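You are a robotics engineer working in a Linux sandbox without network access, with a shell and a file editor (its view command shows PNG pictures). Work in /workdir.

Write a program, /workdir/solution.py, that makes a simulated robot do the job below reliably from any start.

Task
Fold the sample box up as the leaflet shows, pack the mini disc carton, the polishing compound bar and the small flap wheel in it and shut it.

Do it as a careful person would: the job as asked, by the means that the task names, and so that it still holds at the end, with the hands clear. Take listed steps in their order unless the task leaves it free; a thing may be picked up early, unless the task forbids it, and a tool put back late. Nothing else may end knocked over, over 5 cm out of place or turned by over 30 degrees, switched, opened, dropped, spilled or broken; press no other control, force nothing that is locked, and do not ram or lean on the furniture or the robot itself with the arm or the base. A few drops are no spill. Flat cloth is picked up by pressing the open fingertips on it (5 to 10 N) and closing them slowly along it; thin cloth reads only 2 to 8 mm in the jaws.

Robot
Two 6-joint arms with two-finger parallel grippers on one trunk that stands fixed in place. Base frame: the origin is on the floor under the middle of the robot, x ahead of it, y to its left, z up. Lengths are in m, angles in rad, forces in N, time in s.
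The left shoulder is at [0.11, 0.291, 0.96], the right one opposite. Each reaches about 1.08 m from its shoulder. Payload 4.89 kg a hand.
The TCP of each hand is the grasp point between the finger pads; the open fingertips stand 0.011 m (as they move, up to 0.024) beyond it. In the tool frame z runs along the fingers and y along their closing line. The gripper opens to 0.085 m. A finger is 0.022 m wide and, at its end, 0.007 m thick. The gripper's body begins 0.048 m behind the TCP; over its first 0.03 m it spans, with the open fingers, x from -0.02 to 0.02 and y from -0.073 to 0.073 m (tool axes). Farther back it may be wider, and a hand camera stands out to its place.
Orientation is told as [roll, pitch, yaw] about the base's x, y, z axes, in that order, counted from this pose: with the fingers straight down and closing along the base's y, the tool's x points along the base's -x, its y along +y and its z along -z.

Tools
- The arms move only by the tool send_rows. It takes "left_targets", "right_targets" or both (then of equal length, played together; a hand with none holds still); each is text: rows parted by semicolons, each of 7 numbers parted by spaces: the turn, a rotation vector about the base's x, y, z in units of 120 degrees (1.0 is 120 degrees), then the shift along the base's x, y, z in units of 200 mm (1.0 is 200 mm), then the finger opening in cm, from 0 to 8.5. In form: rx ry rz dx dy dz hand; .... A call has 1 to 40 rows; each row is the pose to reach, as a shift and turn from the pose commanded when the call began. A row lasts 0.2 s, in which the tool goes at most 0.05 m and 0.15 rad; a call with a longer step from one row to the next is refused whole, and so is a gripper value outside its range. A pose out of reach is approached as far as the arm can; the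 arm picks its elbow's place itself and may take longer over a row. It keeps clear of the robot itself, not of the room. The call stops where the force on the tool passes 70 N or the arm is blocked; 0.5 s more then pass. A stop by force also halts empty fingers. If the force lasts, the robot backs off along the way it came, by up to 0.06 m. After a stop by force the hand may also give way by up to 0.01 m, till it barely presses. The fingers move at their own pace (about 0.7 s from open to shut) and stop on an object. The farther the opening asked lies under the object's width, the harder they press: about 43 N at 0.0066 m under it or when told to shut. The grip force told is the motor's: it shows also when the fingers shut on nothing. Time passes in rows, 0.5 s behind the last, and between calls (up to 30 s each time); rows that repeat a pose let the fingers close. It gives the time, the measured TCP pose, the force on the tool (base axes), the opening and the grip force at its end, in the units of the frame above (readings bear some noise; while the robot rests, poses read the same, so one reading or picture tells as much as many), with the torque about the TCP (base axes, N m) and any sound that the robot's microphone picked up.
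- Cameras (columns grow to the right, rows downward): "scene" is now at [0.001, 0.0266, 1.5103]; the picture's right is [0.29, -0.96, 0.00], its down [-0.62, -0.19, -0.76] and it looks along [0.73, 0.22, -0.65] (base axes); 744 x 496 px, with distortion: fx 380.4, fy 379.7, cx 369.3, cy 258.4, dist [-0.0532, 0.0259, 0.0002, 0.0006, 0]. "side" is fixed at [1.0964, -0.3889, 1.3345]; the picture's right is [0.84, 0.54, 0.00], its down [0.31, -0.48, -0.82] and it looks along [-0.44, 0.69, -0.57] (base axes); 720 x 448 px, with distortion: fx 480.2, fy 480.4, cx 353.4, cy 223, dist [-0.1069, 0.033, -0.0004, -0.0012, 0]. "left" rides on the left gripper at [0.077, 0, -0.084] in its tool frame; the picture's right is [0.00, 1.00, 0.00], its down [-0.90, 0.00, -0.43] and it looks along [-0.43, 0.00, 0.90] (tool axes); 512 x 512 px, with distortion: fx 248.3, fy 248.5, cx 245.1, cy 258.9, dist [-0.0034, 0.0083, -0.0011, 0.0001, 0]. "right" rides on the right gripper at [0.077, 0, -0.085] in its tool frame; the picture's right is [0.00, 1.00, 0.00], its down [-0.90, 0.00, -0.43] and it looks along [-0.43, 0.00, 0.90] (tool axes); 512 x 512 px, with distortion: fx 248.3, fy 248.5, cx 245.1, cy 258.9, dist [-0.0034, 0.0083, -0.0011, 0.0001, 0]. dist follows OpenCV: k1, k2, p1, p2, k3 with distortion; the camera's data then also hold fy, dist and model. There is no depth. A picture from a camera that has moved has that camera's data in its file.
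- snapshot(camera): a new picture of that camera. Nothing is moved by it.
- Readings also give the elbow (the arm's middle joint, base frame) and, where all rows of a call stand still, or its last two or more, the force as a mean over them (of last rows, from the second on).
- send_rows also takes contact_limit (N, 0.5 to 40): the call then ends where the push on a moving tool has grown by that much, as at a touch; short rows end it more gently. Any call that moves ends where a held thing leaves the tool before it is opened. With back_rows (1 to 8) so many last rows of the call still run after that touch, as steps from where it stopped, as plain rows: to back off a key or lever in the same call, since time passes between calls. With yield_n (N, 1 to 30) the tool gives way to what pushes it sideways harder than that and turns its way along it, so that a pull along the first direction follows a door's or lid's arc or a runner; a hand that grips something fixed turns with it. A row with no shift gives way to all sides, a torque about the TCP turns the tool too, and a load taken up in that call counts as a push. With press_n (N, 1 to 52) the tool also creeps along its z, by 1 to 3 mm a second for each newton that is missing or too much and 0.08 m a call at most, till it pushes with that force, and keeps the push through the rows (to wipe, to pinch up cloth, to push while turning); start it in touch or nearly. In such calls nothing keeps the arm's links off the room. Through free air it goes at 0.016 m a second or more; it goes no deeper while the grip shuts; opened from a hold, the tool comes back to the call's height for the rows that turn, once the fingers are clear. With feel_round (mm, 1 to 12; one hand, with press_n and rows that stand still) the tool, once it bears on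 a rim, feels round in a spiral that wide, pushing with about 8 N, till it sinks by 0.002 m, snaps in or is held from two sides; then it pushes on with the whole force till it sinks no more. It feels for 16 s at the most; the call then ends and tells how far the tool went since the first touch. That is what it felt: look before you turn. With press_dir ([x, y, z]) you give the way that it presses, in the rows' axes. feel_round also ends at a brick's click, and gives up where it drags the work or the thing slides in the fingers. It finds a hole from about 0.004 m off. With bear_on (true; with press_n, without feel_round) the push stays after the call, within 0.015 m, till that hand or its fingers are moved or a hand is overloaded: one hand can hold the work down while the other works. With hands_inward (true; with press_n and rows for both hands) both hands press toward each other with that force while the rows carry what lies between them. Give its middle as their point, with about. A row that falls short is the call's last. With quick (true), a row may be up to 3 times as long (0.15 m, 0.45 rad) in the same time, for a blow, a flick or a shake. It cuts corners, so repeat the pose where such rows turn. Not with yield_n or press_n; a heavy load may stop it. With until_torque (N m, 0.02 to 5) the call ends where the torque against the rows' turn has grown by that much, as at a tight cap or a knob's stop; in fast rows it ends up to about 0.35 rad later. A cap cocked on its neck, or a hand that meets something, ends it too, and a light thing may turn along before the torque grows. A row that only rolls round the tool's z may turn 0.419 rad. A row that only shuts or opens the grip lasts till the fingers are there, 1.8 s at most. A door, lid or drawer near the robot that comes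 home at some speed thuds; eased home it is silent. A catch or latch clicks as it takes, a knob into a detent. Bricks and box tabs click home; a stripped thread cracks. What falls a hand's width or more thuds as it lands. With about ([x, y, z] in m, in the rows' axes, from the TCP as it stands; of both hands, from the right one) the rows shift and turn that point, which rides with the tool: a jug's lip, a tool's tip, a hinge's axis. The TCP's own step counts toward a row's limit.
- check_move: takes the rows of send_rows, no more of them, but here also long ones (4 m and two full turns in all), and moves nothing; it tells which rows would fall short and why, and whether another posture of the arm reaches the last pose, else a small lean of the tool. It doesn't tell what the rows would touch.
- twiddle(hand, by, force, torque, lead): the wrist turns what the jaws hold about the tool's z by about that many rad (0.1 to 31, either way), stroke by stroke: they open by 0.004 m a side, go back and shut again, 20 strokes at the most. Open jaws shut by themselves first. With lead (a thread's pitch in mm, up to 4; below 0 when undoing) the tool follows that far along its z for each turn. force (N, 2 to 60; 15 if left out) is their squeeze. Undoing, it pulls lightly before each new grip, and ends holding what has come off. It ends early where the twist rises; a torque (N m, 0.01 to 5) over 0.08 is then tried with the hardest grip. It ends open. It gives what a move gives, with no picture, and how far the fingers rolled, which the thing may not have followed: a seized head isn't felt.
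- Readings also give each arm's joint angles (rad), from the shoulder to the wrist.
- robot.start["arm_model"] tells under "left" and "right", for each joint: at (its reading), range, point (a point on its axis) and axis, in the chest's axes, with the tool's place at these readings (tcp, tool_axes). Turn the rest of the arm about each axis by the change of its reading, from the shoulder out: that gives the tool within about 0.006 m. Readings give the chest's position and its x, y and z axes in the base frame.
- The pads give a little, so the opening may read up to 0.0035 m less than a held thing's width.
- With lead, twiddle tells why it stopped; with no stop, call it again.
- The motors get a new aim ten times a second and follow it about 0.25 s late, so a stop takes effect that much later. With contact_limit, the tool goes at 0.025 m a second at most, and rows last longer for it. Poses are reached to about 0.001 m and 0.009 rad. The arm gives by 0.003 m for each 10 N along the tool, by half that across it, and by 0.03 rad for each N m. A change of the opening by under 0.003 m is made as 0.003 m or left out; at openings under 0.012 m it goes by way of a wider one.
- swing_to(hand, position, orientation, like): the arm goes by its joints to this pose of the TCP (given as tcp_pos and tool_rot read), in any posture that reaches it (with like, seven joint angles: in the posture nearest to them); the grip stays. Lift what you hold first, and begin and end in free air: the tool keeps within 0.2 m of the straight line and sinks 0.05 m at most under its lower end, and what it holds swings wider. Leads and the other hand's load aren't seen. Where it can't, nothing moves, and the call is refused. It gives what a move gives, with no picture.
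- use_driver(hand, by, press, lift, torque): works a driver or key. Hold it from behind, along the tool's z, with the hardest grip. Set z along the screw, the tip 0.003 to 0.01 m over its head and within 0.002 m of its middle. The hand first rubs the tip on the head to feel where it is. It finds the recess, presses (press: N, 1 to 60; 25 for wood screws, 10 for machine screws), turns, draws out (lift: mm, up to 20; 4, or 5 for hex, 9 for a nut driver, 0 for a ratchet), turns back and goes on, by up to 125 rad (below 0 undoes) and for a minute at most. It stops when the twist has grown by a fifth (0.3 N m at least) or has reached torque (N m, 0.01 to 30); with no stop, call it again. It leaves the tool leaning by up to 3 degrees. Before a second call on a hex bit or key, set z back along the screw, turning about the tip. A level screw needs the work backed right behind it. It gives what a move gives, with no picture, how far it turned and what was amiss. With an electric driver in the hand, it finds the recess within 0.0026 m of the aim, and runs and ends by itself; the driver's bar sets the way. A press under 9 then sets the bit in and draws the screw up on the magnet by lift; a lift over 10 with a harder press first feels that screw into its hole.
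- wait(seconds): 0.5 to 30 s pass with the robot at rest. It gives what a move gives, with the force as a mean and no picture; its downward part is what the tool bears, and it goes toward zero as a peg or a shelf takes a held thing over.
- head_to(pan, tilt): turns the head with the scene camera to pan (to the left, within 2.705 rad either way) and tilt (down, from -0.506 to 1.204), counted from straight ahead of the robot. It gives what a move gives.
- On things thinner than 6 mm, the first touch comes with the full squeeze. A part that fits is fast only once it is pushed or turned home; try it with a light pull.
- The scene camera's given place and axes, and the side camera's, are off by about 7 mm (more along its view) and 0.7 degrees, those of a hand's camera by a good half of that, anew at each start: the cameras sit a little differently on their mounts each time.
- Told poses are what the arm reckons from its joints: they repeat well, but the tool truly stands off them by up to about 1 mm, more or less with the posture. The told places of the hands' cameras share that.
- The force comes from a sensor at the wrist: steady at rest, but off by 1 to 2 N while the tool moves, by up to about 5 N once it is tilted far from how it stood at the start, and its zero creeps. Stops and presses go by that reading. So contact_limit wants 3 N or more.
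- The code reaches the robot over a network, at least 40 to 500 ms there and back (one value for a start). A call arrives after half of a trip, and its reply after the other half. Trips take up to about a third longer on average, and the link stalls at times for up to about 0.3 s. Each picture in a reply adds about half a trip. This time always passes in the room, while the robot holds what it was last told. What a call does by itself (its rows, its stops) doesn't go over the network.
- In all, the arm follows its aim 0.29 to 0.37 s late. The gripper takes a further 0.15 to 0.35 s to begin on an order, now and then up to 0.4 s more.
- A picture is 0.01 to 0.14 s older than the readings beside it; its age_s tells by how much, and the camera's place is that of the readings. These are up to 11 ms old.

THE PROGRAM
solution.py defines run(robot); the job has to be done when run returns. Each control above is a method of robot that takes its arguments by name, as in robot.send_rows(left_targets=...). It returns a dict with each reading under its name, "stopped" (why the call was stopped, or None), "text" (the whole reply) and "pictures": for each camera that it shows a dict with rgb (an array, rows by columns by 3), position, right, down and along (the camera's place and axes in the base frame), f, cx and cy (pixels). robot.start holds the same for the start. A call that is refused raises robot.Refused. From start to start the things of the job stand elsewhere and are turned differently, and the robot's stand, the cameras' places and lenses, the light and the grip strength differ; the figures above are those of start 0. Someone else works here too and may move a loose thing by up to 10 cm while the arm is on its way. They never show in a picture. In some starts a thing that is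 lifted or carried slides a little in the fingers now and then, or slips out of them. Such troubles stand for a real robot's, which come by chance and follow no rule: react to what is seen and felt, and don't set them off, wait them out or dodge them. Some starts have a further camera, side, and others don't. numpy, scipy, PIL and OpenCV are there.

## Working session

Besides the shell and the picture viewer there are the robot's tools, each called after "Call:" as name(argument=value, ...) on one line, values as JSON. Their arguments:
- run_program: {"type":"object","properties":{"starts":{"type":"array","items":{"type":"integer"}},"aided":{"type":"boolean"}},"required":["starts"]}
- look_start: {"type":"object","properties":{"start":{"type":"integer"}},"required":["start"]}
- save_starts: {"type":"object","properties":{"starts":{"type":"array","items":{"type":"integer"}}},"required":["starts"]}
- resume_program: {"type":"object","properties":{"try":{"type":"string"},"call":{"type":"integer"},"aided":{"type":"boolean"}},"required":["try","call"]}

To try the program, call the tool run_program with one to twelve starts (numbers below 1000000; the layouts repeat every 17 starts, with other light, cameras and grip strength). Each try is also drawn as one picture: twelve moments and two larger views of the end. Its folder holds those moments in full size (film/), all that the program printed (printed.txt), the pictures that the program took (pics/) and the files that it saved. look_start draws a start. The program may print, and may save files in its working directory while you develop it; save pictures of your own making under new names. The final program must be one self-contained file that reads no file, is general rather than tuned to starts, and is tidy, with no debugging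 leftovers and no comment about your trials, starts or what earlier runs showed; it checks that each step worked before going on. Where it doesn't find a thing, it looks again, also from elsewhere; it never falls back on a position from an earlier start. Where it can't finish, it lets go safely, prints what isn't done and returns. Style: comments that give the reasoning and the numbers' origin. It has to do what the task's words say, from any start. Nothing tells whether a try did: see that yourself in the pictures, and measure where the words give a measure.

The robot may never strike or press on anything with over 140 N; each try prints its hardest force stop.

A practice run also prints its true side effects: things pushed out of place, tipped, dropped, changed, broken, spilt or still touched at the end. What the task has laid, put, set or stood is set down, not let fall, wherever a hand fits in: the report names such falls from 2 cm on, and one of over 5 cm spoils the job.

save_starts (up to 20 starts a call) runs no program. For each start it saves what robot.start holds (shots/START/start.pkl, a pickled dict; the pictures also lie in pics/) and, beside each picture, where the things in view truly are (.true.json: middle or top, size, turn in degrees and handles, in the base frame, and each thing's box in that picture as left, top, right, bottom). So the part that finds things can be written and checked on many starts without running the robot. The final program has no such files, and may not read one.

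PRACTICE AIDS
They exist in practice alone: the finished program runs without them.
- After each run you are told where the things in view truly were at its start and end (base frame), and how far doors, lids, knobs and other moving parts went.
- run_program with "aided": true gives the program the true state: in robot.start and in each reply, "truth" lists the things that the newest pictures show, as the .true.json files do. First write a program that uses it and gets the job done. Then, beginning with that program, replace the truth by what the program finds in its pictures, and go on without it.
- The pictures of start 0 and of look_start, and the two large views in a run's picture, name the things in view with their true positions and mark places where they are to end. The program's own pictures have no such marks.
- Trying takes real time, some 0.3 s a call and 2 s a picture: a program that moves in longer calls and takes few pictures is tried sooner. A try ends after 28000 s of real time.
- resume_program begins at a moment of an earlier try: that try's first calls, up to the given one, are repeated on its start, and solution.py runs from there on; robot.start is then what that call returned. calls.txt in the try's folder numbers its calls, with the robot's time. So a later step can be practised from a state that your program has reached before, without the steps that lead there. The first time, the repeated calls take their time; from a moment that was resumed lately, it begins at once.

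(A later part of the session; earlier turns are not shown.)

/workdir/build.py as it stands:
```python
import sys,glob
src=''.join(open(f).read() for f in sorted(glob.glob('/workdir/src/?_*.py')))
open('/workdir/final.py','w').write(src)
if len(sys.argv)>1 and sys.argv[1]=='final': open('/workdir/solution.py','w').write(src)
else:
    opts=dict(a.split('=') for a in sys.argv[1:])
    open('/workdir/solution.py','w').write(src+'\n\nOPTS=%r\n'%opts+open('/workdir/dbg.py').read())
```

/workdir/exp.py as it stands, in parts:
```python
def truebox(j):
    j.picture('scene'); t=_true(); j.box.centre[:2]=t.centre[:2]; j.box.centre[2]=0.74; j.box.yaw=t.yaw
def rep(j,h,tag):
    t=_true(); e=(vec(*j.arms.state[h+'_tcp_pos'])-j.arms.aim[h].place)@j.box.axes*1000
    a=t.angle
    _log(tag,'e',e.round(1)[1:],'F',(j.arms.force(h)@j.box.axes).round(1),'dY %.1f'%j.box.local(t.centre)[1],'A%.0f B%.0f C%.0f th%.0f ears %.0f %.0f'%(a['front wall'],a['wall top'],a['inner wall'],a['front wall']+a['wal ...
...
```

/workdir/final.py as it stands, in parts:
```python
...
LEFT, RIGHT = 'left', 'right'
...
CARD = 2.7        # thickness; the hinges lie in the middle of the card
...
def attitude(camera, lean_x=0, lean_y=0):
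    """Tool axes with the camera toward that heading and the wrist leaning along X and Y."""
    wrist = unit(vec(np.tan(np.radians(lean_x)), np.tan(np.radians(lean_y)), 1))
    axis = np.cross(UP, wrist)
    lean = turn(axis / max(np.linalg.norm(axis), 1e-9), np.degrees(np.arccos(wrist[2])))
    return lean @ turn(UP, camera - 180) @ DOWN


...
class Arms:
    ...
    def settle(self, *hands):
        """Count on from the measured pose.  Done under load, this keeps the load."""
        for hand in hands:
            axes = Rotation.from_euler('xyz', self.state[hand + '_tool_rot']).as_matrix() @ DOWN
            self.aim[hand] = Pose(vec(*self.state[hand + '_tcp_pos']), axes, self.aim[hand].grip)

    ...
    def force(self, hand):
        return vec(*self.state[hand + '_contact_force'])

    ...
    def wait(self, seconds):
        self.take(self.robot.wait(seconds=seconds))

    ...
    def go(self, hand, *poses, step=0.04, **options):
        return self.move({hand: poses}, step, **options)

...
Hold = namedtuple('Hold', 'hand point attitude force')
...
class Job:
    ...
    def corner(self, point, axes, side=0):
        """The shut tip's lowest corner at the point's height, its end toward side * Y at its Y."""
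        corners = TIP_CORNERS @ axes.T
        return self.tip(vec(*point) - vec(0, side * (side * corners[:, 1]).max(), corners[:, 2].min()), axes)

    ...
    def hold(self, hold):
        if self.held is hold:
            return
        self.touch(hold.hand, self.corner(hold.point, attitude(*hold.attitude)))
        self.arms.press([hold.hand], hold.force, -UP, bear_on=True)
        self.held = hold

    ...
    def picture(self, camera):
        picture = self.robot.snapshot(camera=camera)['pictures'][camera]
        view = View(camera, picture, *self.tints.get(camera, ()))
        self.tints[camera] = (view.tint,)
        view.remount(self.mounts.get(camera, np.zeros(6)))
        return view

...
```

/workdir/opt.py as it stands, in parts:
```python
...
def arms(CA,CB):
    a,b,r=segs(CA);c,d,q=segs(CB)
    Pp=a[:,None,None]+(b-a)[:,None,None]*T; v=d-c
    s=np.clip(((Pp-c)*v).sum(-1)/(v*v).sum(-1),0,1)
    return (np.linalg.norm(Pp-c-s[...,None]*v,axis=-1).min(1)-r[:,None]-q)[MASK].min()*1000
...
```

Call:
resume_program(try="049_start13", call=145, aided=true)

```text
start 13: the program ran to its end; ended at 406 s after 24 calls; force stops 0; side effects: sample box is still touched; picture: runs/052_start13/film.png
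truly, at the start (base frame, m): sample box middle [0.73, -0.069, 0.741], turned -3.0 degrees; mini disc carton middle [0.683, -0.404, 0.75], turned 58.0 degrees; sample box inside top [0.73, -0.067, 0.743], turned -3.0 degrees; polishing compound bar middle [0.845, -0.463, 0.75], turned -105.0 degrees; small flap wheel middle [0.89, -0.325, 0.75], turned -159.0 degrees; sample box left back ear middle [0.619, 0.048, 0.741], turned to 0.0 degrees (shut 90.0, open 0.0); sample box left lid wing middle [0.635, 0.159, 0.741], turned to 0.0 degrees (shut 90.0, open 0.0); sample box back wall middle [0.736, 0.043, 0.741], turned to -0.0 degrees (shut 90.0, open 0.0); sample box lid middle [0.741, 0.15, 0.741], turned to 0.0 degrees (shut 90.0, open 0.0); sample box left side middle [0.613, -0.063, 0.741], turned to 0.0 degrees (shut 90.0, open 0.0); sample box right back ear middle [0.853, 0.037, 0.741], turned to 0.0 degrees (shut 90.0, open 0.0); sample box lid flap middle [0.747, 0.252, 0.741], turned to 0.0 degrees (shut 90.0, open 0.0); sample box right lid wing middle [0.848, 0.148, 0.741], turned to 0.0 degrees (shut 90.0, open 0.0); sample box left front ear middle [0.608, -0.176, 0.741], turned to -0.0 degrees (shut 90.0, open 0.0); sample box right side middle [0.847, -0.075, 0.741], turned to 0.0 degrees (shut 90.0, open 0.0); sample box front wall middle [0.725, -0.181, 0.741], turned to -0.0 degrees (shut 90.0, open 0.0)
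truly, at the end (base frame, m): sample box middle [0.669, 0.131, 0.741], turned -1.0 degrees; mini disc carton middle [0.683, -0.404, 0.75], turned 58.0 degrees; sample box inside top [0.669, 0.133, 0.743], turned -1.0 degrees; polishing compound bar middle [0.845, -0.463, 0.75], turned -105.0 degrees; small flap wheel middle [0.89, -0.325, 0.75], turned -159.0 degrees; sample box back wall middle [0.671, 0.243, 0.742], turned to 0.5 degrees (shut 90.0, open 0.0); sample box left back ear middle [0.607, 0.214, 0.767], turned to 91.6 degrees (shut 90.0, open 0.0); sample box right back ear middle [0.733, 0.214, 0.767], turned to 89.4 degrees (shut 90.0, open 0.0); sample box inner wall middle [0.667, 0.038, 0.799], turned to 43.7 degrees (shut 90.0, open 0.0); sample box wall top middle [0.667, 0.014, 0.785], turned to 58.1 degrees (shut 90.0, open 0.0); sample box left front ear middle [0.606, 0.048, 0.767], turned to 88.3 degrees (shut 90.0, open 0.0); sample box front wall middle [0.667, 0.029, 0.762], turned to 52.0 degrees (shut 90.0, open 0.0); sample box left side middle [0.578, 0.132, 0.767], turned to 90.5 degrees (shut 90.0, open 0.0); sample box right front ear middle [0.729, 0.046, 0.767], turned to 87.8 degrees (shut 90.0, open 0.0); sample box right side middle [0.76, 0.13, 0.767], turned to 90.5 degrees (shut 90.0, open 0.0); sample box lid middle [0.672, 0.35, 0.742], turned to -0.5 degrees (shut 90.0, open 0.0)
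truly, parts that move: sample box left back ear turns from 90 (shut) to 0 (open) degrees: 0 at the start, 0 to 91.7 on the way, 91.6 at the end; sample box left lid wing turns from 90 (shut) to 0 (open) degrees: 0 at the start, 0 to 0.5 on the way, 0.5 at the end; sample box back wall turns from 90 (shut) to 0 (open) degrees: -0 at the start, -0 to 0.8 on the way, 0.5 at the end; sample box lid turns from 90 (shut) to 0 (open) degrees: 0 at the start, -1 to 0 on the way, -0.5 at the end; sample box left side turns from 90 (shut) to 0 (open) degrees: 0 at the start, 0 to 90.6 on the way, 90.5 at the end; sample box right back ear turns from 90 (shut) to 0 (open) degrees: 0 at the start, 0 to 89.4 on the way, 89.4 at the end; sample box lid flap turns from 90 (shut) to 0 (open) degrees: 0 at the start, 0 to 0 on the way, 0 at the end; sample box right lid wing turns from 90 (shut) to 0 (open) degrees: 0 at the start, 0 to 0.4 on the way, 0.4 at the end
```

```bash
cd /workdir; cut -c1-150 $(ls -d runs/* | tail -1)/log.txt
```

```text
#149 372s touch left -> -0.001582  err [-0.2, 0.4, 0.0] 0.1 y-0.5 | A=90 B=97 C=26 ns=91 nfe=90 nbe=92 fs=90 fbe=89 
#151 376s (-68, 51) e [-0.8 -0.7] F [ 1.6 -1.3  3.1] dY -0.3 A87 B85 C22 th14 ears 90 nan
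#152 378s (-63, 55) e [-1.2 -0.9] F [ 0.8 -1.5  1.8] dY -0.3 A83 B79 C21 th4 ears 89 nan
#153 379s (-57, 56) e [-0.9 -0.7] F [ 0.9 -1.8  2.1] dY -0.3 A82 B78 C20 th0 ears 89 nan
#154 380s (-52, 54) e [-1.  -0.9] F [ 0.7 -1.1  1.5] dY -0.3 A82 B80 C20 th3 ears 89 nan
#155 382s (-48, 49) e [-0.9 -1.8] F [-0.1 -1.7  2. ] dY -0.0 A83 B85 C21 th9 ears 89 nan
#156 383s (-46, 42) e [-0.8 -1.3] F [ 0.8 -0.9  3.1] dY -0.0 A83 B88 C24 th15 ears 89 nan
#157 385s (-47, 32) e [-0.4 -0.4] F [-0.6 -0.5  5.7] dY -0.0 A84 B83 C39 th26 ears 89 nan
#158 386s (-50, 21) e [-0.2 -1. ] F [1.  1.1 2.8] dY -0.0 A87 B89 C44 th41 ears 90 nan
#159 387s (-54, 14) e [-0.  -0.8] F [-0.6  0.8  3.7] dY -0.0 A88 B97 C44 th50 ears 90 nan
#160 389s (-59, 8) e [-0.1 -1.2] F [0.6 2.  3.1] dY -0.0 A89 B98 C54 th60 ears 90 nan
#161 390s (-64, 6) e [-0.3 -2.2] F [-0.1  2.4  1.8] dY -0.0 A89 B98 C61 th68 ears 90 nan
#162 391s (-69, 6.5) e [ 3.6 -2.1] F [ 2.3 12.9 -0.4] dY -0.3 A89 B97 C63 th68 ears 90 nan
#163 392s (-74, 7.5) e [ 6.3 -1.2] F [ 1.2 19.  -0.8] dY -1.5 A89 B96 C63 th68 ears 90 nan
#164 393s (-79, 9) e [ 8.  -0.8] F [ 1.7 25.8 -0.7] dY -3.6 A89 B96 C64 th69 ears 90 nan
#165 395s (-84, 10) e [10.3 -0.8] F [ 1.8 30.6 -2.6] dY -5.7 A89 B94 C67 th70 ears 90 nan
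#166 396s (-88, 11) e [9.4 0.2] F [ 2.  27.6 -0.7] dY -6.7 A89 B81 C86 th76 ears 90 nan
#168 400s off e [-0.5 -1.5] F [-0.2 -0.9 -0.4] dY -4.5 A52 B58 C44 th-26 ears 88 nan
#169 405s   dwell [[-0.0, -11.0, 39.0], [-0.0, -1.0, -0.0]] err [-2.1, 2.9, 0.0] 0.4 y-0.9 | A=52 B=58 C=44
#169 405s END err [-2.1, 2.9, 0.0] 0.4 y-0.9 | A=52 B=58 C=44 ns=90 nfe=88 nbe=92 fs=90 fbe=89
```

```bash
cd /workdir
cat >> exp.py <<'E'
def wide(j,path,lx=-18,ly=6,lim=42):
    for y,z in path:
        j.arms.go(RIGHT,j.corner((0,y,z),attitude(270,lx,ly),-1),step=0.004); rep(j,RIGHT,(y,z))
        if np.linalg.norm(j.arms.force(RIGHT))>lim: break
def tuck4(j):
    truebox(j)
    j.hold(Hold(LEFT,(0,68,CARD),(180,0,35),50))
    j.arms.go(RIGHT,*[j.corner((0,y,z),attitude(180,-18,0),1) for y,z in((-58, 60), (-62, 80), (-90, 105), (-130, 125))],step=0.015); j.arms.settle(RIGHT)
    j.arms.go(RIGHT,*[j.corner((0,y,z),attitude(270,-18,6),-1) for y,z in((-150,130),(-140,100),(-125,85))])
    wide(j,((-110, 72), (-95, 63), (-82, 57), (-70, 48), (-60, 37), (-54, 27), (-54, 17),(-58, 9), (-63, 5), (-68, 5), (-73, 6), (-78, 7), (-83, 8), (-88, 9),(-92,9.5),(-96,10),(-100,10)))
    j.picture('scene')
    j.arms.go(RIGHT,*[j.corner((0,y,z),attitude(270,-18,6),-1) for y,z in((-60,14),(-50,80))],step=0.01); rep(j,RIGHT,'off'); j.arms.wait(5)
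E
python3 build.py load=049_start13 first=4 base=145 exp=tuck4
```

```text
(no output)
```

Call:
resume_program(try="049_start13", call=145, aided=true)

```text
start 13: the program ran to its end; ended at 415 s after 27 calls; force stops 0; side effects: sample box is still touched; picture: runs/053_start13/film.png
truly, at the start (base frame, m): sample box middle [0.73, -0.069, 0.741], turned -3.0 degrees; mini disc carton middle [0.683, -0.404, 0.75], turned 58.0 degrees; sample box inside top [0.73, -0.067, 0.743], turned -3.0 degrees; polishing compound bar middle [0.845, -0.463, 0.75], turned -105.0 degrees; small flap wheel middle [0.89, -0.325, 0.75], turned -159.0 degrees; sample box left back ear middle [0.619, 0.048, 0.741], turned to 0.0 degrees (shut 90.0, open 0.0); sample box left lid wing middle [0.635, 0.159, 0.741], turned to 0.0 degrees (shut 90.0, open 0.0); sample box back wall middle [0.736, 0.043, 0.741], turned to -0.0 degrees (shut 90.0, open 0.0); sample box lid middle [0.741, 0.15, 0.741], turned to 0.0 degrees (shut 90.0, open 0.0); sample box left side middle [0.613, -0.063, 0.741], turned to 0.0 degrees (shut 90.0, open 0.0); sample box right back ear middle [0.853, 0.037, 0.741], turned to 0.0 degrees (shut 90.0, open 0.0); sample box lid flap middle [0.747, 0.252, 0.741], turned to 0.0 degrees (shut 90.0, open 0.0); sample box right lid wing middle [0.848, 0.148, 0.741], turned to 0.0 degrees (shut 90.0, open 0.0); sample box left front ear middle [0.608, -0.176, 0.741], turned to -0.0 degrees (shut 90.0, open 0.0); sample box right side middle [0.847, -0.075, 0.741], turned to 0.0 degrees (shut 90.0, open 0.0); sample box front wall middle [0.725, -0.181, 0.741], turned to -0.0 degrees (shut 90.0, open 0.0)
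truly, at the end (base frame, m): sample box middle [0.669, 0.131, 0.741], turned -1.0 degrees; mini disc carton middle [0.683, -0.404, 0.75], turned 58.0 degrees; sample box inside top [0.669, 0.132, 0.743], turned -1.0 degrees; polishing compound bar middle [0.845, -0.463, 0.75], turned -105.0 degrees; small flap wheel middle [0.89, -0.325, 0.75], turned -159.0 degrees; sample box back wall middle [0.671, 0.243, 0.742], turned to 0.6 degrees (shut 90.0, open 0.0); sample box left back ear middle [0.608, 0.214, 0.767], turned to 91.7 degrees (shut 90.0, open 0.0); sample box right back ear middle [0.733, 0.213, 0.767], turned to 89.4 degrees (shut 90.0, open 0.0); sample box wall top middle [0.667, 0.047, 0.793], turned to 79.3 degrees (shut 90.0, open 0.0); sample box inner wall middle [0.667, 0.051, 0.769], turned to 99.7 degrees (shut 90.0, open 0.0); sample box front wall middle [0.667, 0.044, 0.767], turned to 89.6 degrees (shut 90.0, open 0.0); sample box left front ear middle [0.605, 0.048, 0.767], turned to 89.6 degrees (shut 90.0, open 0.0); sample box left side middle [0.578, 0.132, 0.767], turned to 90.5 degrees (shut 90.0, open 0.0); sample box right side middle [0.76, 0.129, 0.767], turned to 90.5 degrees (shut 90.0, open 0.0); sample box lid middle [0.673, 0.35, 0.742], turned to -0.7 degrees (shut 90.0, open 0.0); sample box left lid wing middle [0.566, 0.355, 0.742], turned to 0.5 degrees (shut 90.0, open 0.0)
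truly, parts that move: sample box left back ear turns from 90 (shut) to 0 (open) degrees: 0 at the start, 0 to 91.7 on the way, 91.7 at the end; sample box left lid wing turns from 90 (shut) to 0 (open) degrees: 0 at the start, 0 to 0.5 on the way, 0.5 at the end; sample box back wall turns from 90 (shut) to 0 (open) degrees: -0 at the start, -0 to 0.6 on the way, 0.6 at the end; sample box lid turns from 90 (shut) to 0 (open) degrees: 0 at the start, -0.7 to 0 on the way, -0.7 at the end; sample box left side turns from 90 (shut) to 0 (open) degrees: 0 at the start, 0 to 90.6 on the way, 90.5 at the end; sample box right back ear turns from 90 (shut) to 0 (open) degrees: 0 at the start, 0 to 89.4 on the way, 89.4 at the end; sample box lid flap turns from 90 (shut) to 0 (open) degrees: 0 at the start, 0 to 0 on the way, 0 at the end; sample box right lid wing turns from 90 (shut) to 0 (open) degrees: 0 at the start, 0 to 0.4 on the way, 0.4 at the end
```

```bash
cd /workdir; cut -c1-150 $(ls -d runs/* | tail -1)/log.txt
```

```text
#149 372s touch left -> -0.001482  err [-0.0, 0.4, 0.0] -0.0 y-0.4 | A=90 B=97 C=26 ns=90 nfe=90 nbe=92 fs=90 fbe=89 
#153 384s (-110, 72) e [ 0.1 -0.7] F [-0.5 -1.5  1.9] dY -0.0 A52 B69 C17 th-41 ears 88 nan
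#154 386s (-95, 63) e [ 0.2 -0.2] F [-0.5 -1.7  1.8] dY -0.0 A61 B79 C20 th-20 ears 88 nan
#155 388s (-82, 57) e [ 0.  -0.2] F [ 1.3 -1.5  1.9] dY 0.1 A72 B82 C20 th-5 ears 89 nan
#156 389s (-70, 48) e [0.9 0.2] F [ 0.1 -1.4  4.2] dY 0.1 A86 B85 C21 th12 ears 89 nan
#157 391s (-60, 37) e [ 0.5 -0. ] F [ 0.7 -0.7  4.8] dY 0.1 A90 B97 C25 th32 ears 90 nan
#158 392s (-54, 27) e [0.7 0.5] F [0.6 0.1 4.5] dY 0.1 A90 B98 C32 th40 ears 90 nan
#159 394s (-54, 17) e [1.5 1.6] F [0.5 1.1 5.1] dY 0.1 A90 B98 C40 th49 ears 90 nan
#160 395s (-58, 9) e [1.7 1.1] F [0.6 1.4 4.2] dY 0.1 A90 B98 C51 th60 ears 90 nan
#161 396s (-63, 5) e [2.4 0.9] F [1.4 4.1 3.6] dY 0.1 A90 B98 C58 th67 ears 90 nan
#162 398s (-68, 5) e [4.7 1.1] F [0.3 9.5 4.3] dY 0.1 A89 B97 C62 th68 ears 90 nan
#163 399s (-73, 6) e [ 8.5 -0. ] F [ 3.  20.1  0.7] dY -0.3 A89 B96 C64 th69 ears 90 nan
#164 400s (-78, 7) e [7.8 0.5] F [ 2.1 17.2  1.5] dY -1.5 A89 B84 C82 th74 ears 90 nan
#165 401s (-83, 8) e [6.7 0.9] F [ 1.1 16.3  1. ] dY -1.7 A89 B72 C100 th82 ears 90 nan
#166 402s (-88, 9) e [ 7.3 -0.1] F [ 0.9 16.3  0.5] dY -1.9 A90 B70 C109 th88 ears 90 nan
#167 404s (-92, 9.5) e [ 9.8 -0.7] F [ 1.5 25.6 -2.3] dY -2.5 A90 B73 C107 th90 ears 90 nan
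#168 405s (-96, 10) e [11.6 -1.3] F [ 2.9 31.  -4.4] dY -4.6 A90 B73 C107 th90 ears 90 nan
#169 406s (-100, 10) e [13.7 -1.1] F [ 4.7 36.6 -6.5] dY -6.6 A90 B73 C107 th90 ears 90 nan
#171 409s off e [ 0.5 -1.3] F [ 0.  -0.4  0. ] dY -5.3 A90 B79 C100 th89 ears 90 nan
#172 415s   dwell [[-1.0, -13.0, 49.0], [-0.0, -1.0, -0.0]] err [-2.3, 3.5, 0.0] 0.7 y-1.1 | B=79 C=100
#172 415s END err [-2.3, 3.5, 0.0] 0.7 y-1.1 | A=90 B=79 C=100 ns=90 nfe=90 nbe=92 fs=90 fbe=89
```

```bash
cd /workdir && ls && wc -l src/*.py
```

```text
__pycache__
build.py
cam.py
crop.py
dbg.py
dev.py
dry.py
exp.py
final.py
fold.py
geo.py
kin.py
lay.py
lib.py
montage.py
opt.py
opt2.py
opt3.py
pics
runs
shots
solution.py
src
stages.py
start0
sub.py
t1.py
t2.py
tv.py
tview.py
v
  171 src/a_base.py
  233 src/b_view.py
   76 src/c_items.py
  145 src/d_arms.py
  441 src/e_job.py
  271 src/f_pack.py
 1337 total
```

```bash
cd /workdir && cat src/a_base.py src/b_view.py
```

```text
"""Fold the sample box, pack the three samples and shut the lid.

Shut fingertips fold the card while the other hand pins it to the table.  A model of
the blank is fitted to the hand cameras' pictures before every fold (where is the box?)
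and after it (did the panel stay up?).

Box frame, in mm: origin on the table under the middle of the base, X away from the
table's near edge, Y toward the lid, Z up.  Panel angles are in degrees, 0 being flat.
"""
import itertools
from collections import namedtuple

import cv2
import numpy as np
from scipy.spatial.transform import Rotation

LEFT, RIGHT = 'left', 'right'
OTHER = {LEFT: RIGHT, RIGHT: LEFT}
UP = np.array([0.0, 0.0, 1.0])


class GiveUp(Exception):
    """A step could not be done, even on repeating it."""


def vec(*values):
    return np.array(values, float)


def unit(v):
    return v / np.linalg.norm(v, axis=-1, keepdims=True)


def sin(degrees):
    return np.sin(np.radians(degrees))


def cos(degrees):
    return np.cos(np.radians(degrees))


def turn(axis, degrees):
    return Rotation.from_rotvec(np.radians(degrees) * np.asarray(axis, float)).as_matrix()


def heading(v):
    return np.degrees(np.arctan2(v[1], v[0]))


def wrap(degrees, period=360):
    return (degrees + period / 2) % period - period / 2


# ---------------------------------------------------------------- the blank

CARD = 2.7        # thickness; the hinges lie in the middle of the card
WALL = 51.2       # back hinge to lid hinge
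LID = 162.8       # lid hinge to flap hinge
BACK_Y = 86.5     # the back hinge; the front hinge lies opposite

Panel = namedtuple('Panel', 'parent hinge outward outline')


def make_panels():
    """The cutting pattern as measured on the flat blank; parents come first."""
    def panel(parent, hinge, outward, outline):
        corners = np.array(outline, float)
        if cv2.contourArea(corners.astype(np.float32), True) < 0:
            corners = corners[::-1]
        return Panel(parent, vec(*hinge, CARD / 2), vec(*outward, 0), corners)

    def strip(half0, y0, half1, y1):
        return [(-half0, y0), (half0, y0), (half1, y1), (-half1, y1)]

    panels = {
        'base': panel(None, (0, 0), (0, 0), strip(91.5, -86.5, 91.5, 86.5)),
        'front wall': panel('base', (0, -86.5), (0, -1), strip(92.5, -86.5, 92.5, -137.7)),
        'wall top': panel('front wall', (0, -137.7), (0, -1), strip(89, -137.7, 89, -144.3)),
        'inner wall': panel('wall top', (0, -144.3), (0, -1), strip(88.5, -144.3, 85, -194.5)),
        'back wall': panel('base', (0, 86.5), (0, 1), strip(92, 86.5, 92, 137.7)),
        'lid': panel('back wall', (0, 137.7), (0, 1), strip(88, 137.7, 88, 300.5)),
        'flap': panel('lid', (0, 300.5), (0, 1), strip(82, 300.5, 70, 343)),
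    }
    wing = [(87, 143), (97, 146), (107, 154), (116, 165), (123, 177), (129, 191),
            (129, 277), (87, 293)]
    for s, name in ((-1, 'near'), (1, 'far')):
        panels[name + ' side'] = panel(
            'base', (s * 91.5, 0), (s, 0),
            [(s * 91.5, -83), (s * 143, -83), (s * 143, 83), (s * 91.5, 83)])
        for t, end, tip in ((-1, 'front', 143), (1, 'back', 141)):
            ear = [(94.5, 83), (141, 83), (141, tip - 20), (131, tip), (94.5, tip)]
            panels['%s %s ear' % (name, end)] = panel(
                name + ' side', (0, t * 83), (0, t), [(s * x, t * y) for x, y in ear])
        panels[name + ' wing'] = panel('lid', (s * 87, 0), (s, 0), [(s * x, y) for x, y in wing])
    return panels


PANELS = make_panels()
HINGES = [name for name in PANELS if name != 'base']


def lineage(name):
    """The panel and all panels between it and the base."""
    return [] if name == 'base' else [name] + lineage(PANELS[name].parent)


def rim_points(corners, spacing=4.0):
    """Points along a counterclockwise outline, off its corners, and their outward normals."""
    points, normals = [], []
    for a, b in zip(corners, np.roll(corners, -1, 0)):
        count = max(1, int(np.linalg.norm(b - a) / spacing) - 1)
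        along = unit(b - a)
        points += [a + (b - a) * (k + 1) / (count + 1) for k in range(count)]
        normals += [(along[1], -along[0], 0)] * count
    return np.c_[points, np.full(len(points), CARD / 2)], np.array(normals)


RIMS = {name: rim_points(panel.outline) for name, panel in PANELS.items()}


class Box:
    """What is known of the box: its place and every hinge's angle, each with a spread."""

    def __init__(self, centre, yaw):
        self.centre, self.yaw = vec(*centre), yaw
        self.angle = dict.fromkeys(HINGES, 0.0)
        self.spread = dict.fromkeys(HINGES, 0.1)
        self.level_spread = 0.006    # of the table's height (m), until a finger has felt it

    def copy(self):
        other = Box(self.centre, self.yaw)
        other.angle, other.spread = dict(self.angle), dict(self.spread)
        other.level_spread = self.level_spread
        return other

    def expect(self, name, angle, spread):
        self.angle[name], self.spread[name] = float(angle), spread

    @property
    def axes(self):
        return turn(UP, self.yaw)

    def world(self, points):
        return self.centre + np.asarray(points, float) @ self.axes.T / 1000

    def local(self, points):
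        return (np.asarray(points, float) - self.centre) @ self.axes * 1000

    def frames(self):
        """For each panel the turn and shift that take the flat pattern to the box frame."""
        frames = {'base': (np.eye(3), np.zeros(3))}
        for name in HINGES:
            panel = PANELS[name]
            rot, shift = frames[panel.parent]
            fold = turn(np.cross(panel.outward, UP), self.angle[name])
            frames[name] = rot @ fold, rot @ (panel.hinge - fold @ panel.hinge) + shift
        return frames

    def first_hit(self, eye, targets):
        """Share of the way from eye to each target at which card is met (inf: never)."""
        nearest = np.full(len(targets), np.inf)
        for name, (rot, shift) in self.frames().items():
            start, way = (eye - shift) @ rot, (targets - eye) @ rot
            share = (CARD / 2 - start[2]) / np.where(abs(way[:, 2]) < 1e-6, 1e-6, way[:, 2])
            spot = start[:2] + way[:, :2] * share[:, None]
            corners = PANELS[name].outline
            sides = unit(np.roll(corners, -1, 0) - corners)
            inward = np.c_[-sides[:, 1], sides[:, 0]]
            inside = (spot @ inward.T - (corners * inward).sum(1)).min(1) > 0
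            nearest = np.where(inside & (share > 0), np.minimum(nearest, share), nearest)
        return nearest


# ---------------------------------------------------------------- pictures

class View:
    """A picture and its camera.  Colours are log ratios taken against the green table
    top in the same picture, which removes the camera's brightness and cast."""

    def __init__(self, camera, picture, tint=(-0.21, -0.16)):
        self.camera = camera
        self.told_eye = vec(*picture['position'])
        self.told_axes = np.array([picture['right'], picture['down'], picture['along']], float)
        self.lens = np.array([[picture['f'], 0, picture['cx']],
                              [0, picture.get('fy', picture['f']), picture['cy']], [0, 0, 1.0]])
        self.dist = vec(*picture.get('dist', [0] * 5))
        self.remount(np.zeros(6))
        logs = np.log(cv2.GaussianBlur(picture['rgb'].astype(np.float32), (0, 0), 0.8) + 6)
        red, blue = logs[..., 0] - logs[..., 1], logs[..., 2] - logs[..., 1]
        self.light = logs[..., 1].copy()
        green = (red < -0.09) & (red > -0.35) & (blue < -0.04) & (self.light > np.log(50))
        if green.sum() > 1500:
            tint = np.median(red[green]), np.median(blue[green])
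        self.tint = tint
        self.red, self.blue = red - np.float32(tint[0]), blue - np.float32(tint[1])
        # Red over blue is 0 on the table, about 0.22 on the floor and 0.46 on the card.
        self.warm = self.red - self.blue
        lit = self.light > np.log(35)
        self.card = lit & (self.warm > 0.35) & (self.warm < 0.85) & (self.red > 0.27)
        self.table = lit & (abs(self.red) < 0.1) & (abs(self.blue) < 0.11)

    def remount(self, mount):
        """Correct the told place by a shift (m) and a turn (rad) in the camera's own axes."""
        self.eye = self.told_eye + mount[:3] @ self.told_axes
        self.axes = Rotation.from_rotvec(mount[3:]).as_matrix().T @ self.told_axes

    def project(self, points):
        """Pixels of world points; those behind or far beside the camera land far outside."""
        c = (np.asarray(points, float) - self.eye) @ self.axes.T
        depth = np.maximum(c[..., 2], 1e-3)
        x, y = np.clip(c[..., 0] / depth, -2, 2), np.clip(c[..., 1] / depth, -2, 2)
        k1, k2, p1, p2, k3 = self.dist
        r2 = x * x + y * y
        gain = 1 + r2 * (k1 + r2 * (k2 + r2 * k3))
        bent = np.stack([x * gain + 2 * p1 * x * y + p2 * (r2 + 2 * x * x),
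                         y * gain + 2 * p2 * x * y + p1 * (r2 + 2 * y * y)], -1)
        pixels = bent * self.lens.diagonal()[:2] + self.lens[:2, 2]
        return np.where((c[..., 2:] > 0.02) & (r2[..., None] < 3.5), pixels, -1e4)

    def on_level(self, pixels, z):
        """Where the rays through these pixels meet the level z."""
        flat = cv2.undistortPoints(np.asarray(pixels, float).reshape(-1, 1, 2), self.lens, self.dist)
        rays = np.c_[flat.reshape(-1, 2), np.ones(len(flat))] @ self.axes
        return self.eye + rays * ((z - self.eye[2]) / np.minimum(rays[:, 2:], -1e-3))

    def shows(self, pixels, margin=3):
        height, width = self.light.shape
        return ((pixels > margin) & (pixels < vec(width, height) - 1 - margin)).all(-1)

    @staticmethod
    def read(image, pixels):
        """Interpolated values of the image at an (n, m, 2) array of pixels; 0 outside."""
        if not pixels.size:
            return np.zeros(pixels.shape[:2], np.float32)
        return cv2.remap(np.asarray(image, np.float32), pixels.astype(np.float32), None,
                         cv2.INTER_LINEAR)

    def from_above(self, image, middle, half, cell):
        """The image laid on the level of middle: rows run along world y, columns along x."""
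        steps = np.arange(-half, half + cell / 2, cell)
        x, y = np.meshgrid(middle[0] + steps, middle[1] + steps)
        return self.read(image, self.project(np.stack([x, y, np.full_like(x, middle[2])], -1)))


Edges = namedtuple('Edges', 'point pixel across gradient panel outer')


def visible_edges(view, box, names=PANELS):
    """The rim points of these panels that the card does not hide from the camera.

    across is the picture's direction out of the panel, gradient the pixels that the
    edge moves that way per metre, and outer tells that no card lies behind the edge.
    """
    frames, eye = box.frames(), box.local(view.eye)
    points, planes, panels = [], [], []
    for name in names:
        rot, shift = frames[name]
        rim, outward = RIMS[name][0] @ rot.T + shift, RIMS[name][1] @ rot.T
        plane = unit(np.cross(np.cross(outward, rot[:, 2]), rim - eye))
        plane *= np.where((plane * outward).sum(1) < 0, -1, 1)[:, None]
        # Of the card's two faces, the one that stands out farther makes the contour.
        points.append(rim + np.tanh(4 * plane @ rot[:, 2])[:, None] * rot[:, 2] * CARD / 2)
        planes.append(plane)
        panels += [name] * len(rim)
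    points, planes = np.vstack(points), np.vstack(planes)
    world, normals = box.world(points), planes @ box.axes.T
    pixels = view.project(world)
    step = view.project(world + normals * 1e-3) - pixels
    gain = np.maximum(np.linalg.norm(step, axis=1, keepdims=True), 1e-6)
    distance = np.linalg.norm(points - eye, axis=1)
    behind = box.first_hit(eye, points + planes * 0.3)
    keep = view.shows(pixels, 5) & ((behind - 1) * distance > -2.5)
    outer = np.isinf(behind)
    for aside in (2, 5):
        outer &= np.isinf(box.first_hit(eye, points + planes * aside))
    parts = world, pixels, step / gain, normals * gain * 1e3, np.array(panels), outer
    return Edges(*(part[keep] for part in parts))


def match_contour(view, edges, reach):
    """For each edge point the offset (px) at which the card ends, and whether one was found."""
    offsets = np.arange(-reach - 3, reach + 3.1, 0.5)
    pixels = edges.pixel[:, None] + edges.across[:, None] * offsets[:, None]
    warm, light = view.read(view.warm, pixels), view.read(view.light, pixels)
    inner, beyond = warm[:, :-12], warm[:, 12:]
    drop = warm[:, 4:-8] - warm[:, 8:-4]
    # A dark thing beyond the card is a finger in front of it, not its edge.
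    real = ((inner > 0.33) & (inner - beyond > 0.14) & (light[:, 12:] > light[:, :-12] - 1.0)
            & view.shows(pixels[:, :-12], 0) & view.shows(pixels[:, 12:], 0))
    rank = np.where(real, drop / (1 + (offsets[6:-6] / reach) ** 2), 0)
    best, rows = rank.argmax(1), np.arange(len(rank))
    # The edge lies at the middle of the fall in warmth around the best place.
    around = best[:, None] + 6 + np.arange(-4, 5)
    fall = np.maximum(warm[rows[:, None], around - 1] - warm[rows[:, None], around + 1], 1e-4) ** 2
    return (fall * offsets[around]).sum(1) / fall.sum(1), rank[rows, best] > 0.06


def fit_box(views, box, mounts=None, reaches=(12, 12, 7, 4, 3)):
    """Fit the box's place and its loose hinges to the card's contour in the views.

    With mounts (camera -> correction) those cameras' mounts are fitted too.  Returns
    the fitted box and the share of the contour in plain view that agrees with it.
    """
    start, box, cameras = box, box.copy(), list(mounts or ())
    # The priors hold what a picture cannot tell.  The mounts' come from the robot's data.
    spread = np.r_[0.01, 0.01, np.radians([3] + [box.spread[name] for name in HINGES]),
                   np.tile([0.004] * 3 + [0.008] * 3, len(cameras))]
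    agree = 0.0
    for reach in reaches:
        frames, rows, misses, plain = box.frames(), [], [], 0
        for view in views:
            if view.camera in cameras:
                view.remount(mounts[view.camera])
            edges = visible_edges(view, box)
            edges = Edges(*(part[edges.outer] for part in edges))
            miss, found = match_contour(view, edges, reach)
            beside = edges.pixel[:, None] + edges.across[:, None] * vec(-4, 4)[:, None]
            clear = view.read(view.card | view.table, beside).min(1) > 0.5
            plain += (clear | found & (abs(miss) < 1.5)).sum()
            g, p = edges.gradient[found], edges.point[found]
            columns = [g[:, 0], g[:, 1], np.cross(p - box.centre, g)[:, 2]]
            for name in HINGES:
                panel, (rot, shift) = PANELS[name], frames[name]
                axis = box.axes @ rot @ np.cross(panel.outward, UP)
                moved = np.isin(edges.panel[found], [n for n in HINGES if name in lineage(n)])
                columns.append(moved * (np.cross(p - box.world(rot @ panel.hinge + shift), g) @ axis))
            for camera in cameras:
                own = -1.0 * (camera == view.camera)
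                columns += [*(own * g @ view.axes.T).T,
                            *(own * np.cross(p - view.eye, g) @ view.axes.T).T]
            rows.append(np.stack(columns, 1))
            misses.append(miss[found])
        rows, misses = np.vstack(rows), np.concatenate(misses)
        if len(misses) < 25:
            return start, 0.0
        gone = np.concatenate([(box.centre - start.centre)[:2], np.radians(
            [box.yaw - start.yaw] + [box.angle[name] - start.angle[name] for name in HINGES]),
            *(mounts[camera] for camera in cameras)])
        left = misses
        for scale in (reach, reach / 2, reach / 4, reach / 4):
            # Neighbouring points share their errors, so each counts as good to 2 px only.
            weight = 0.25 / (1 + (left / scale) ** 2) ** 2
            step = np.linalg.solve(rows.T * weight @ rows + np.diag(spread ** -2.0),
                                   rows.T * weight @ misses - gone / spread ** 2)
            left = misses - rows @ step
        box.centre[:2] += step[:2]
        box.yaw += np.degrees(step[2])
        for k, name in enumerate(HINGES):
            box.angle[name] += np.degrees(step[3 + k])
        for camera, change in zip(cameras, step[3 + len(HINGES):].reshape(-1, 6)):
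            mounts[camera] = mounts[camera] + change
        agree = (abs(left) < 1.5).sum() / max(plain, 50)
    return box, agree


def search_box(view, box, half, yaws):
    """Slide and turn the box's outline over the picture; return the best box and its score."""
    cell, size = 0.005, 80
    seen = view.from_above(view.card * 1.0 - view.table, box.centre, half + size * cell, cell)
    best, best_score = box, -1.0
    for yaw in yaws:
        trial = box.copy()
        trial.yaw = yaw
        shape = np.zeros((2 * size + 1,) * 2, np.uint8)
        for name, (rot, shift) in trial.frames().items():
            outline = PANELS[name].outline
            corners = trial.world(np.c_[outline, np.zeros(len(outline))] @ rot.T + shift)
            rays = corners - view.eye
            ground = view.eye + rays * (box.centre[2] - view.eye[2]) / np.minimum(rays[:, 2:], -0.03)
            cells = (ground - box.centre)[:, :2] / cell + size
            cv2.fillConvexPoly(shape, np.round(cells * 8).astype(np.int32), 1, shift=3)
        pattern = 2.0 * shape.astype(np.float32) - cv2.dilate(shape, np.ones((11, 11), np.uint8))
        scores = cv2.matchTemplate(seen, pattern, cv2.TM_CCORR) / abs(pattern).sum()
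        _, score, _, spot = cv2.minMaxLoc(scores)
        if score > best_score:
            trial.centre[:2] += vec(*spot) * cell - half
            best, best_score = trial, score
    return best, best_score


Table = namedtuple('Table', 'yaw edge left_end')


def find_table(view, z):
    """The green top's near edge: the heading into the table, its distance and its left end."""
    middle, half, cell = vec(0.8, 0, z), 1.1, 0.005
    green = (view.from_above(view.table, middle, half, cell) > 0.5).astype(np.uint8)
    green = cv2.morphologyEx(green, cv2.MORPH_OPEN, np.ones((4, 4), np.uint8))
    card = (view.from_above(view.card, middle, half, cell) > 0.5).astype(np.uint8)
    count, labels = cv2.connectedComponents(cv2.dilate(green | card, np.ones((5, 5), np.uint8)))
    sizes = np.bincount(labels[green > 0], minlength=count)
    if sizes.max() * cell ** 2 < 0.05:
        return None
    top = green * (labels == sizes.argmax())
    rim = top - cv2.erode(top, np.ones((3, 3), np.uint8))
    points = np.argwhere(rim)[:, ::-1] * cell - half + middle[:2]

    def support(yaw):
        depth = points @ vec(cos(yaw), sin(yaw))
        edge = np.percentile(depth, 1)
        return (abs(depth - edge - 0.002) < 0.006).sum() * (edge > 0.25), yaw, edge

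    _, yaw, edge = max(support(yaw) for yaw in np.arange(-70, 70.1, 0.5))
    return Table(yaw, edge, np.percentile(points @ vec(-sin(yaw), cos(yaw)), 98))
```

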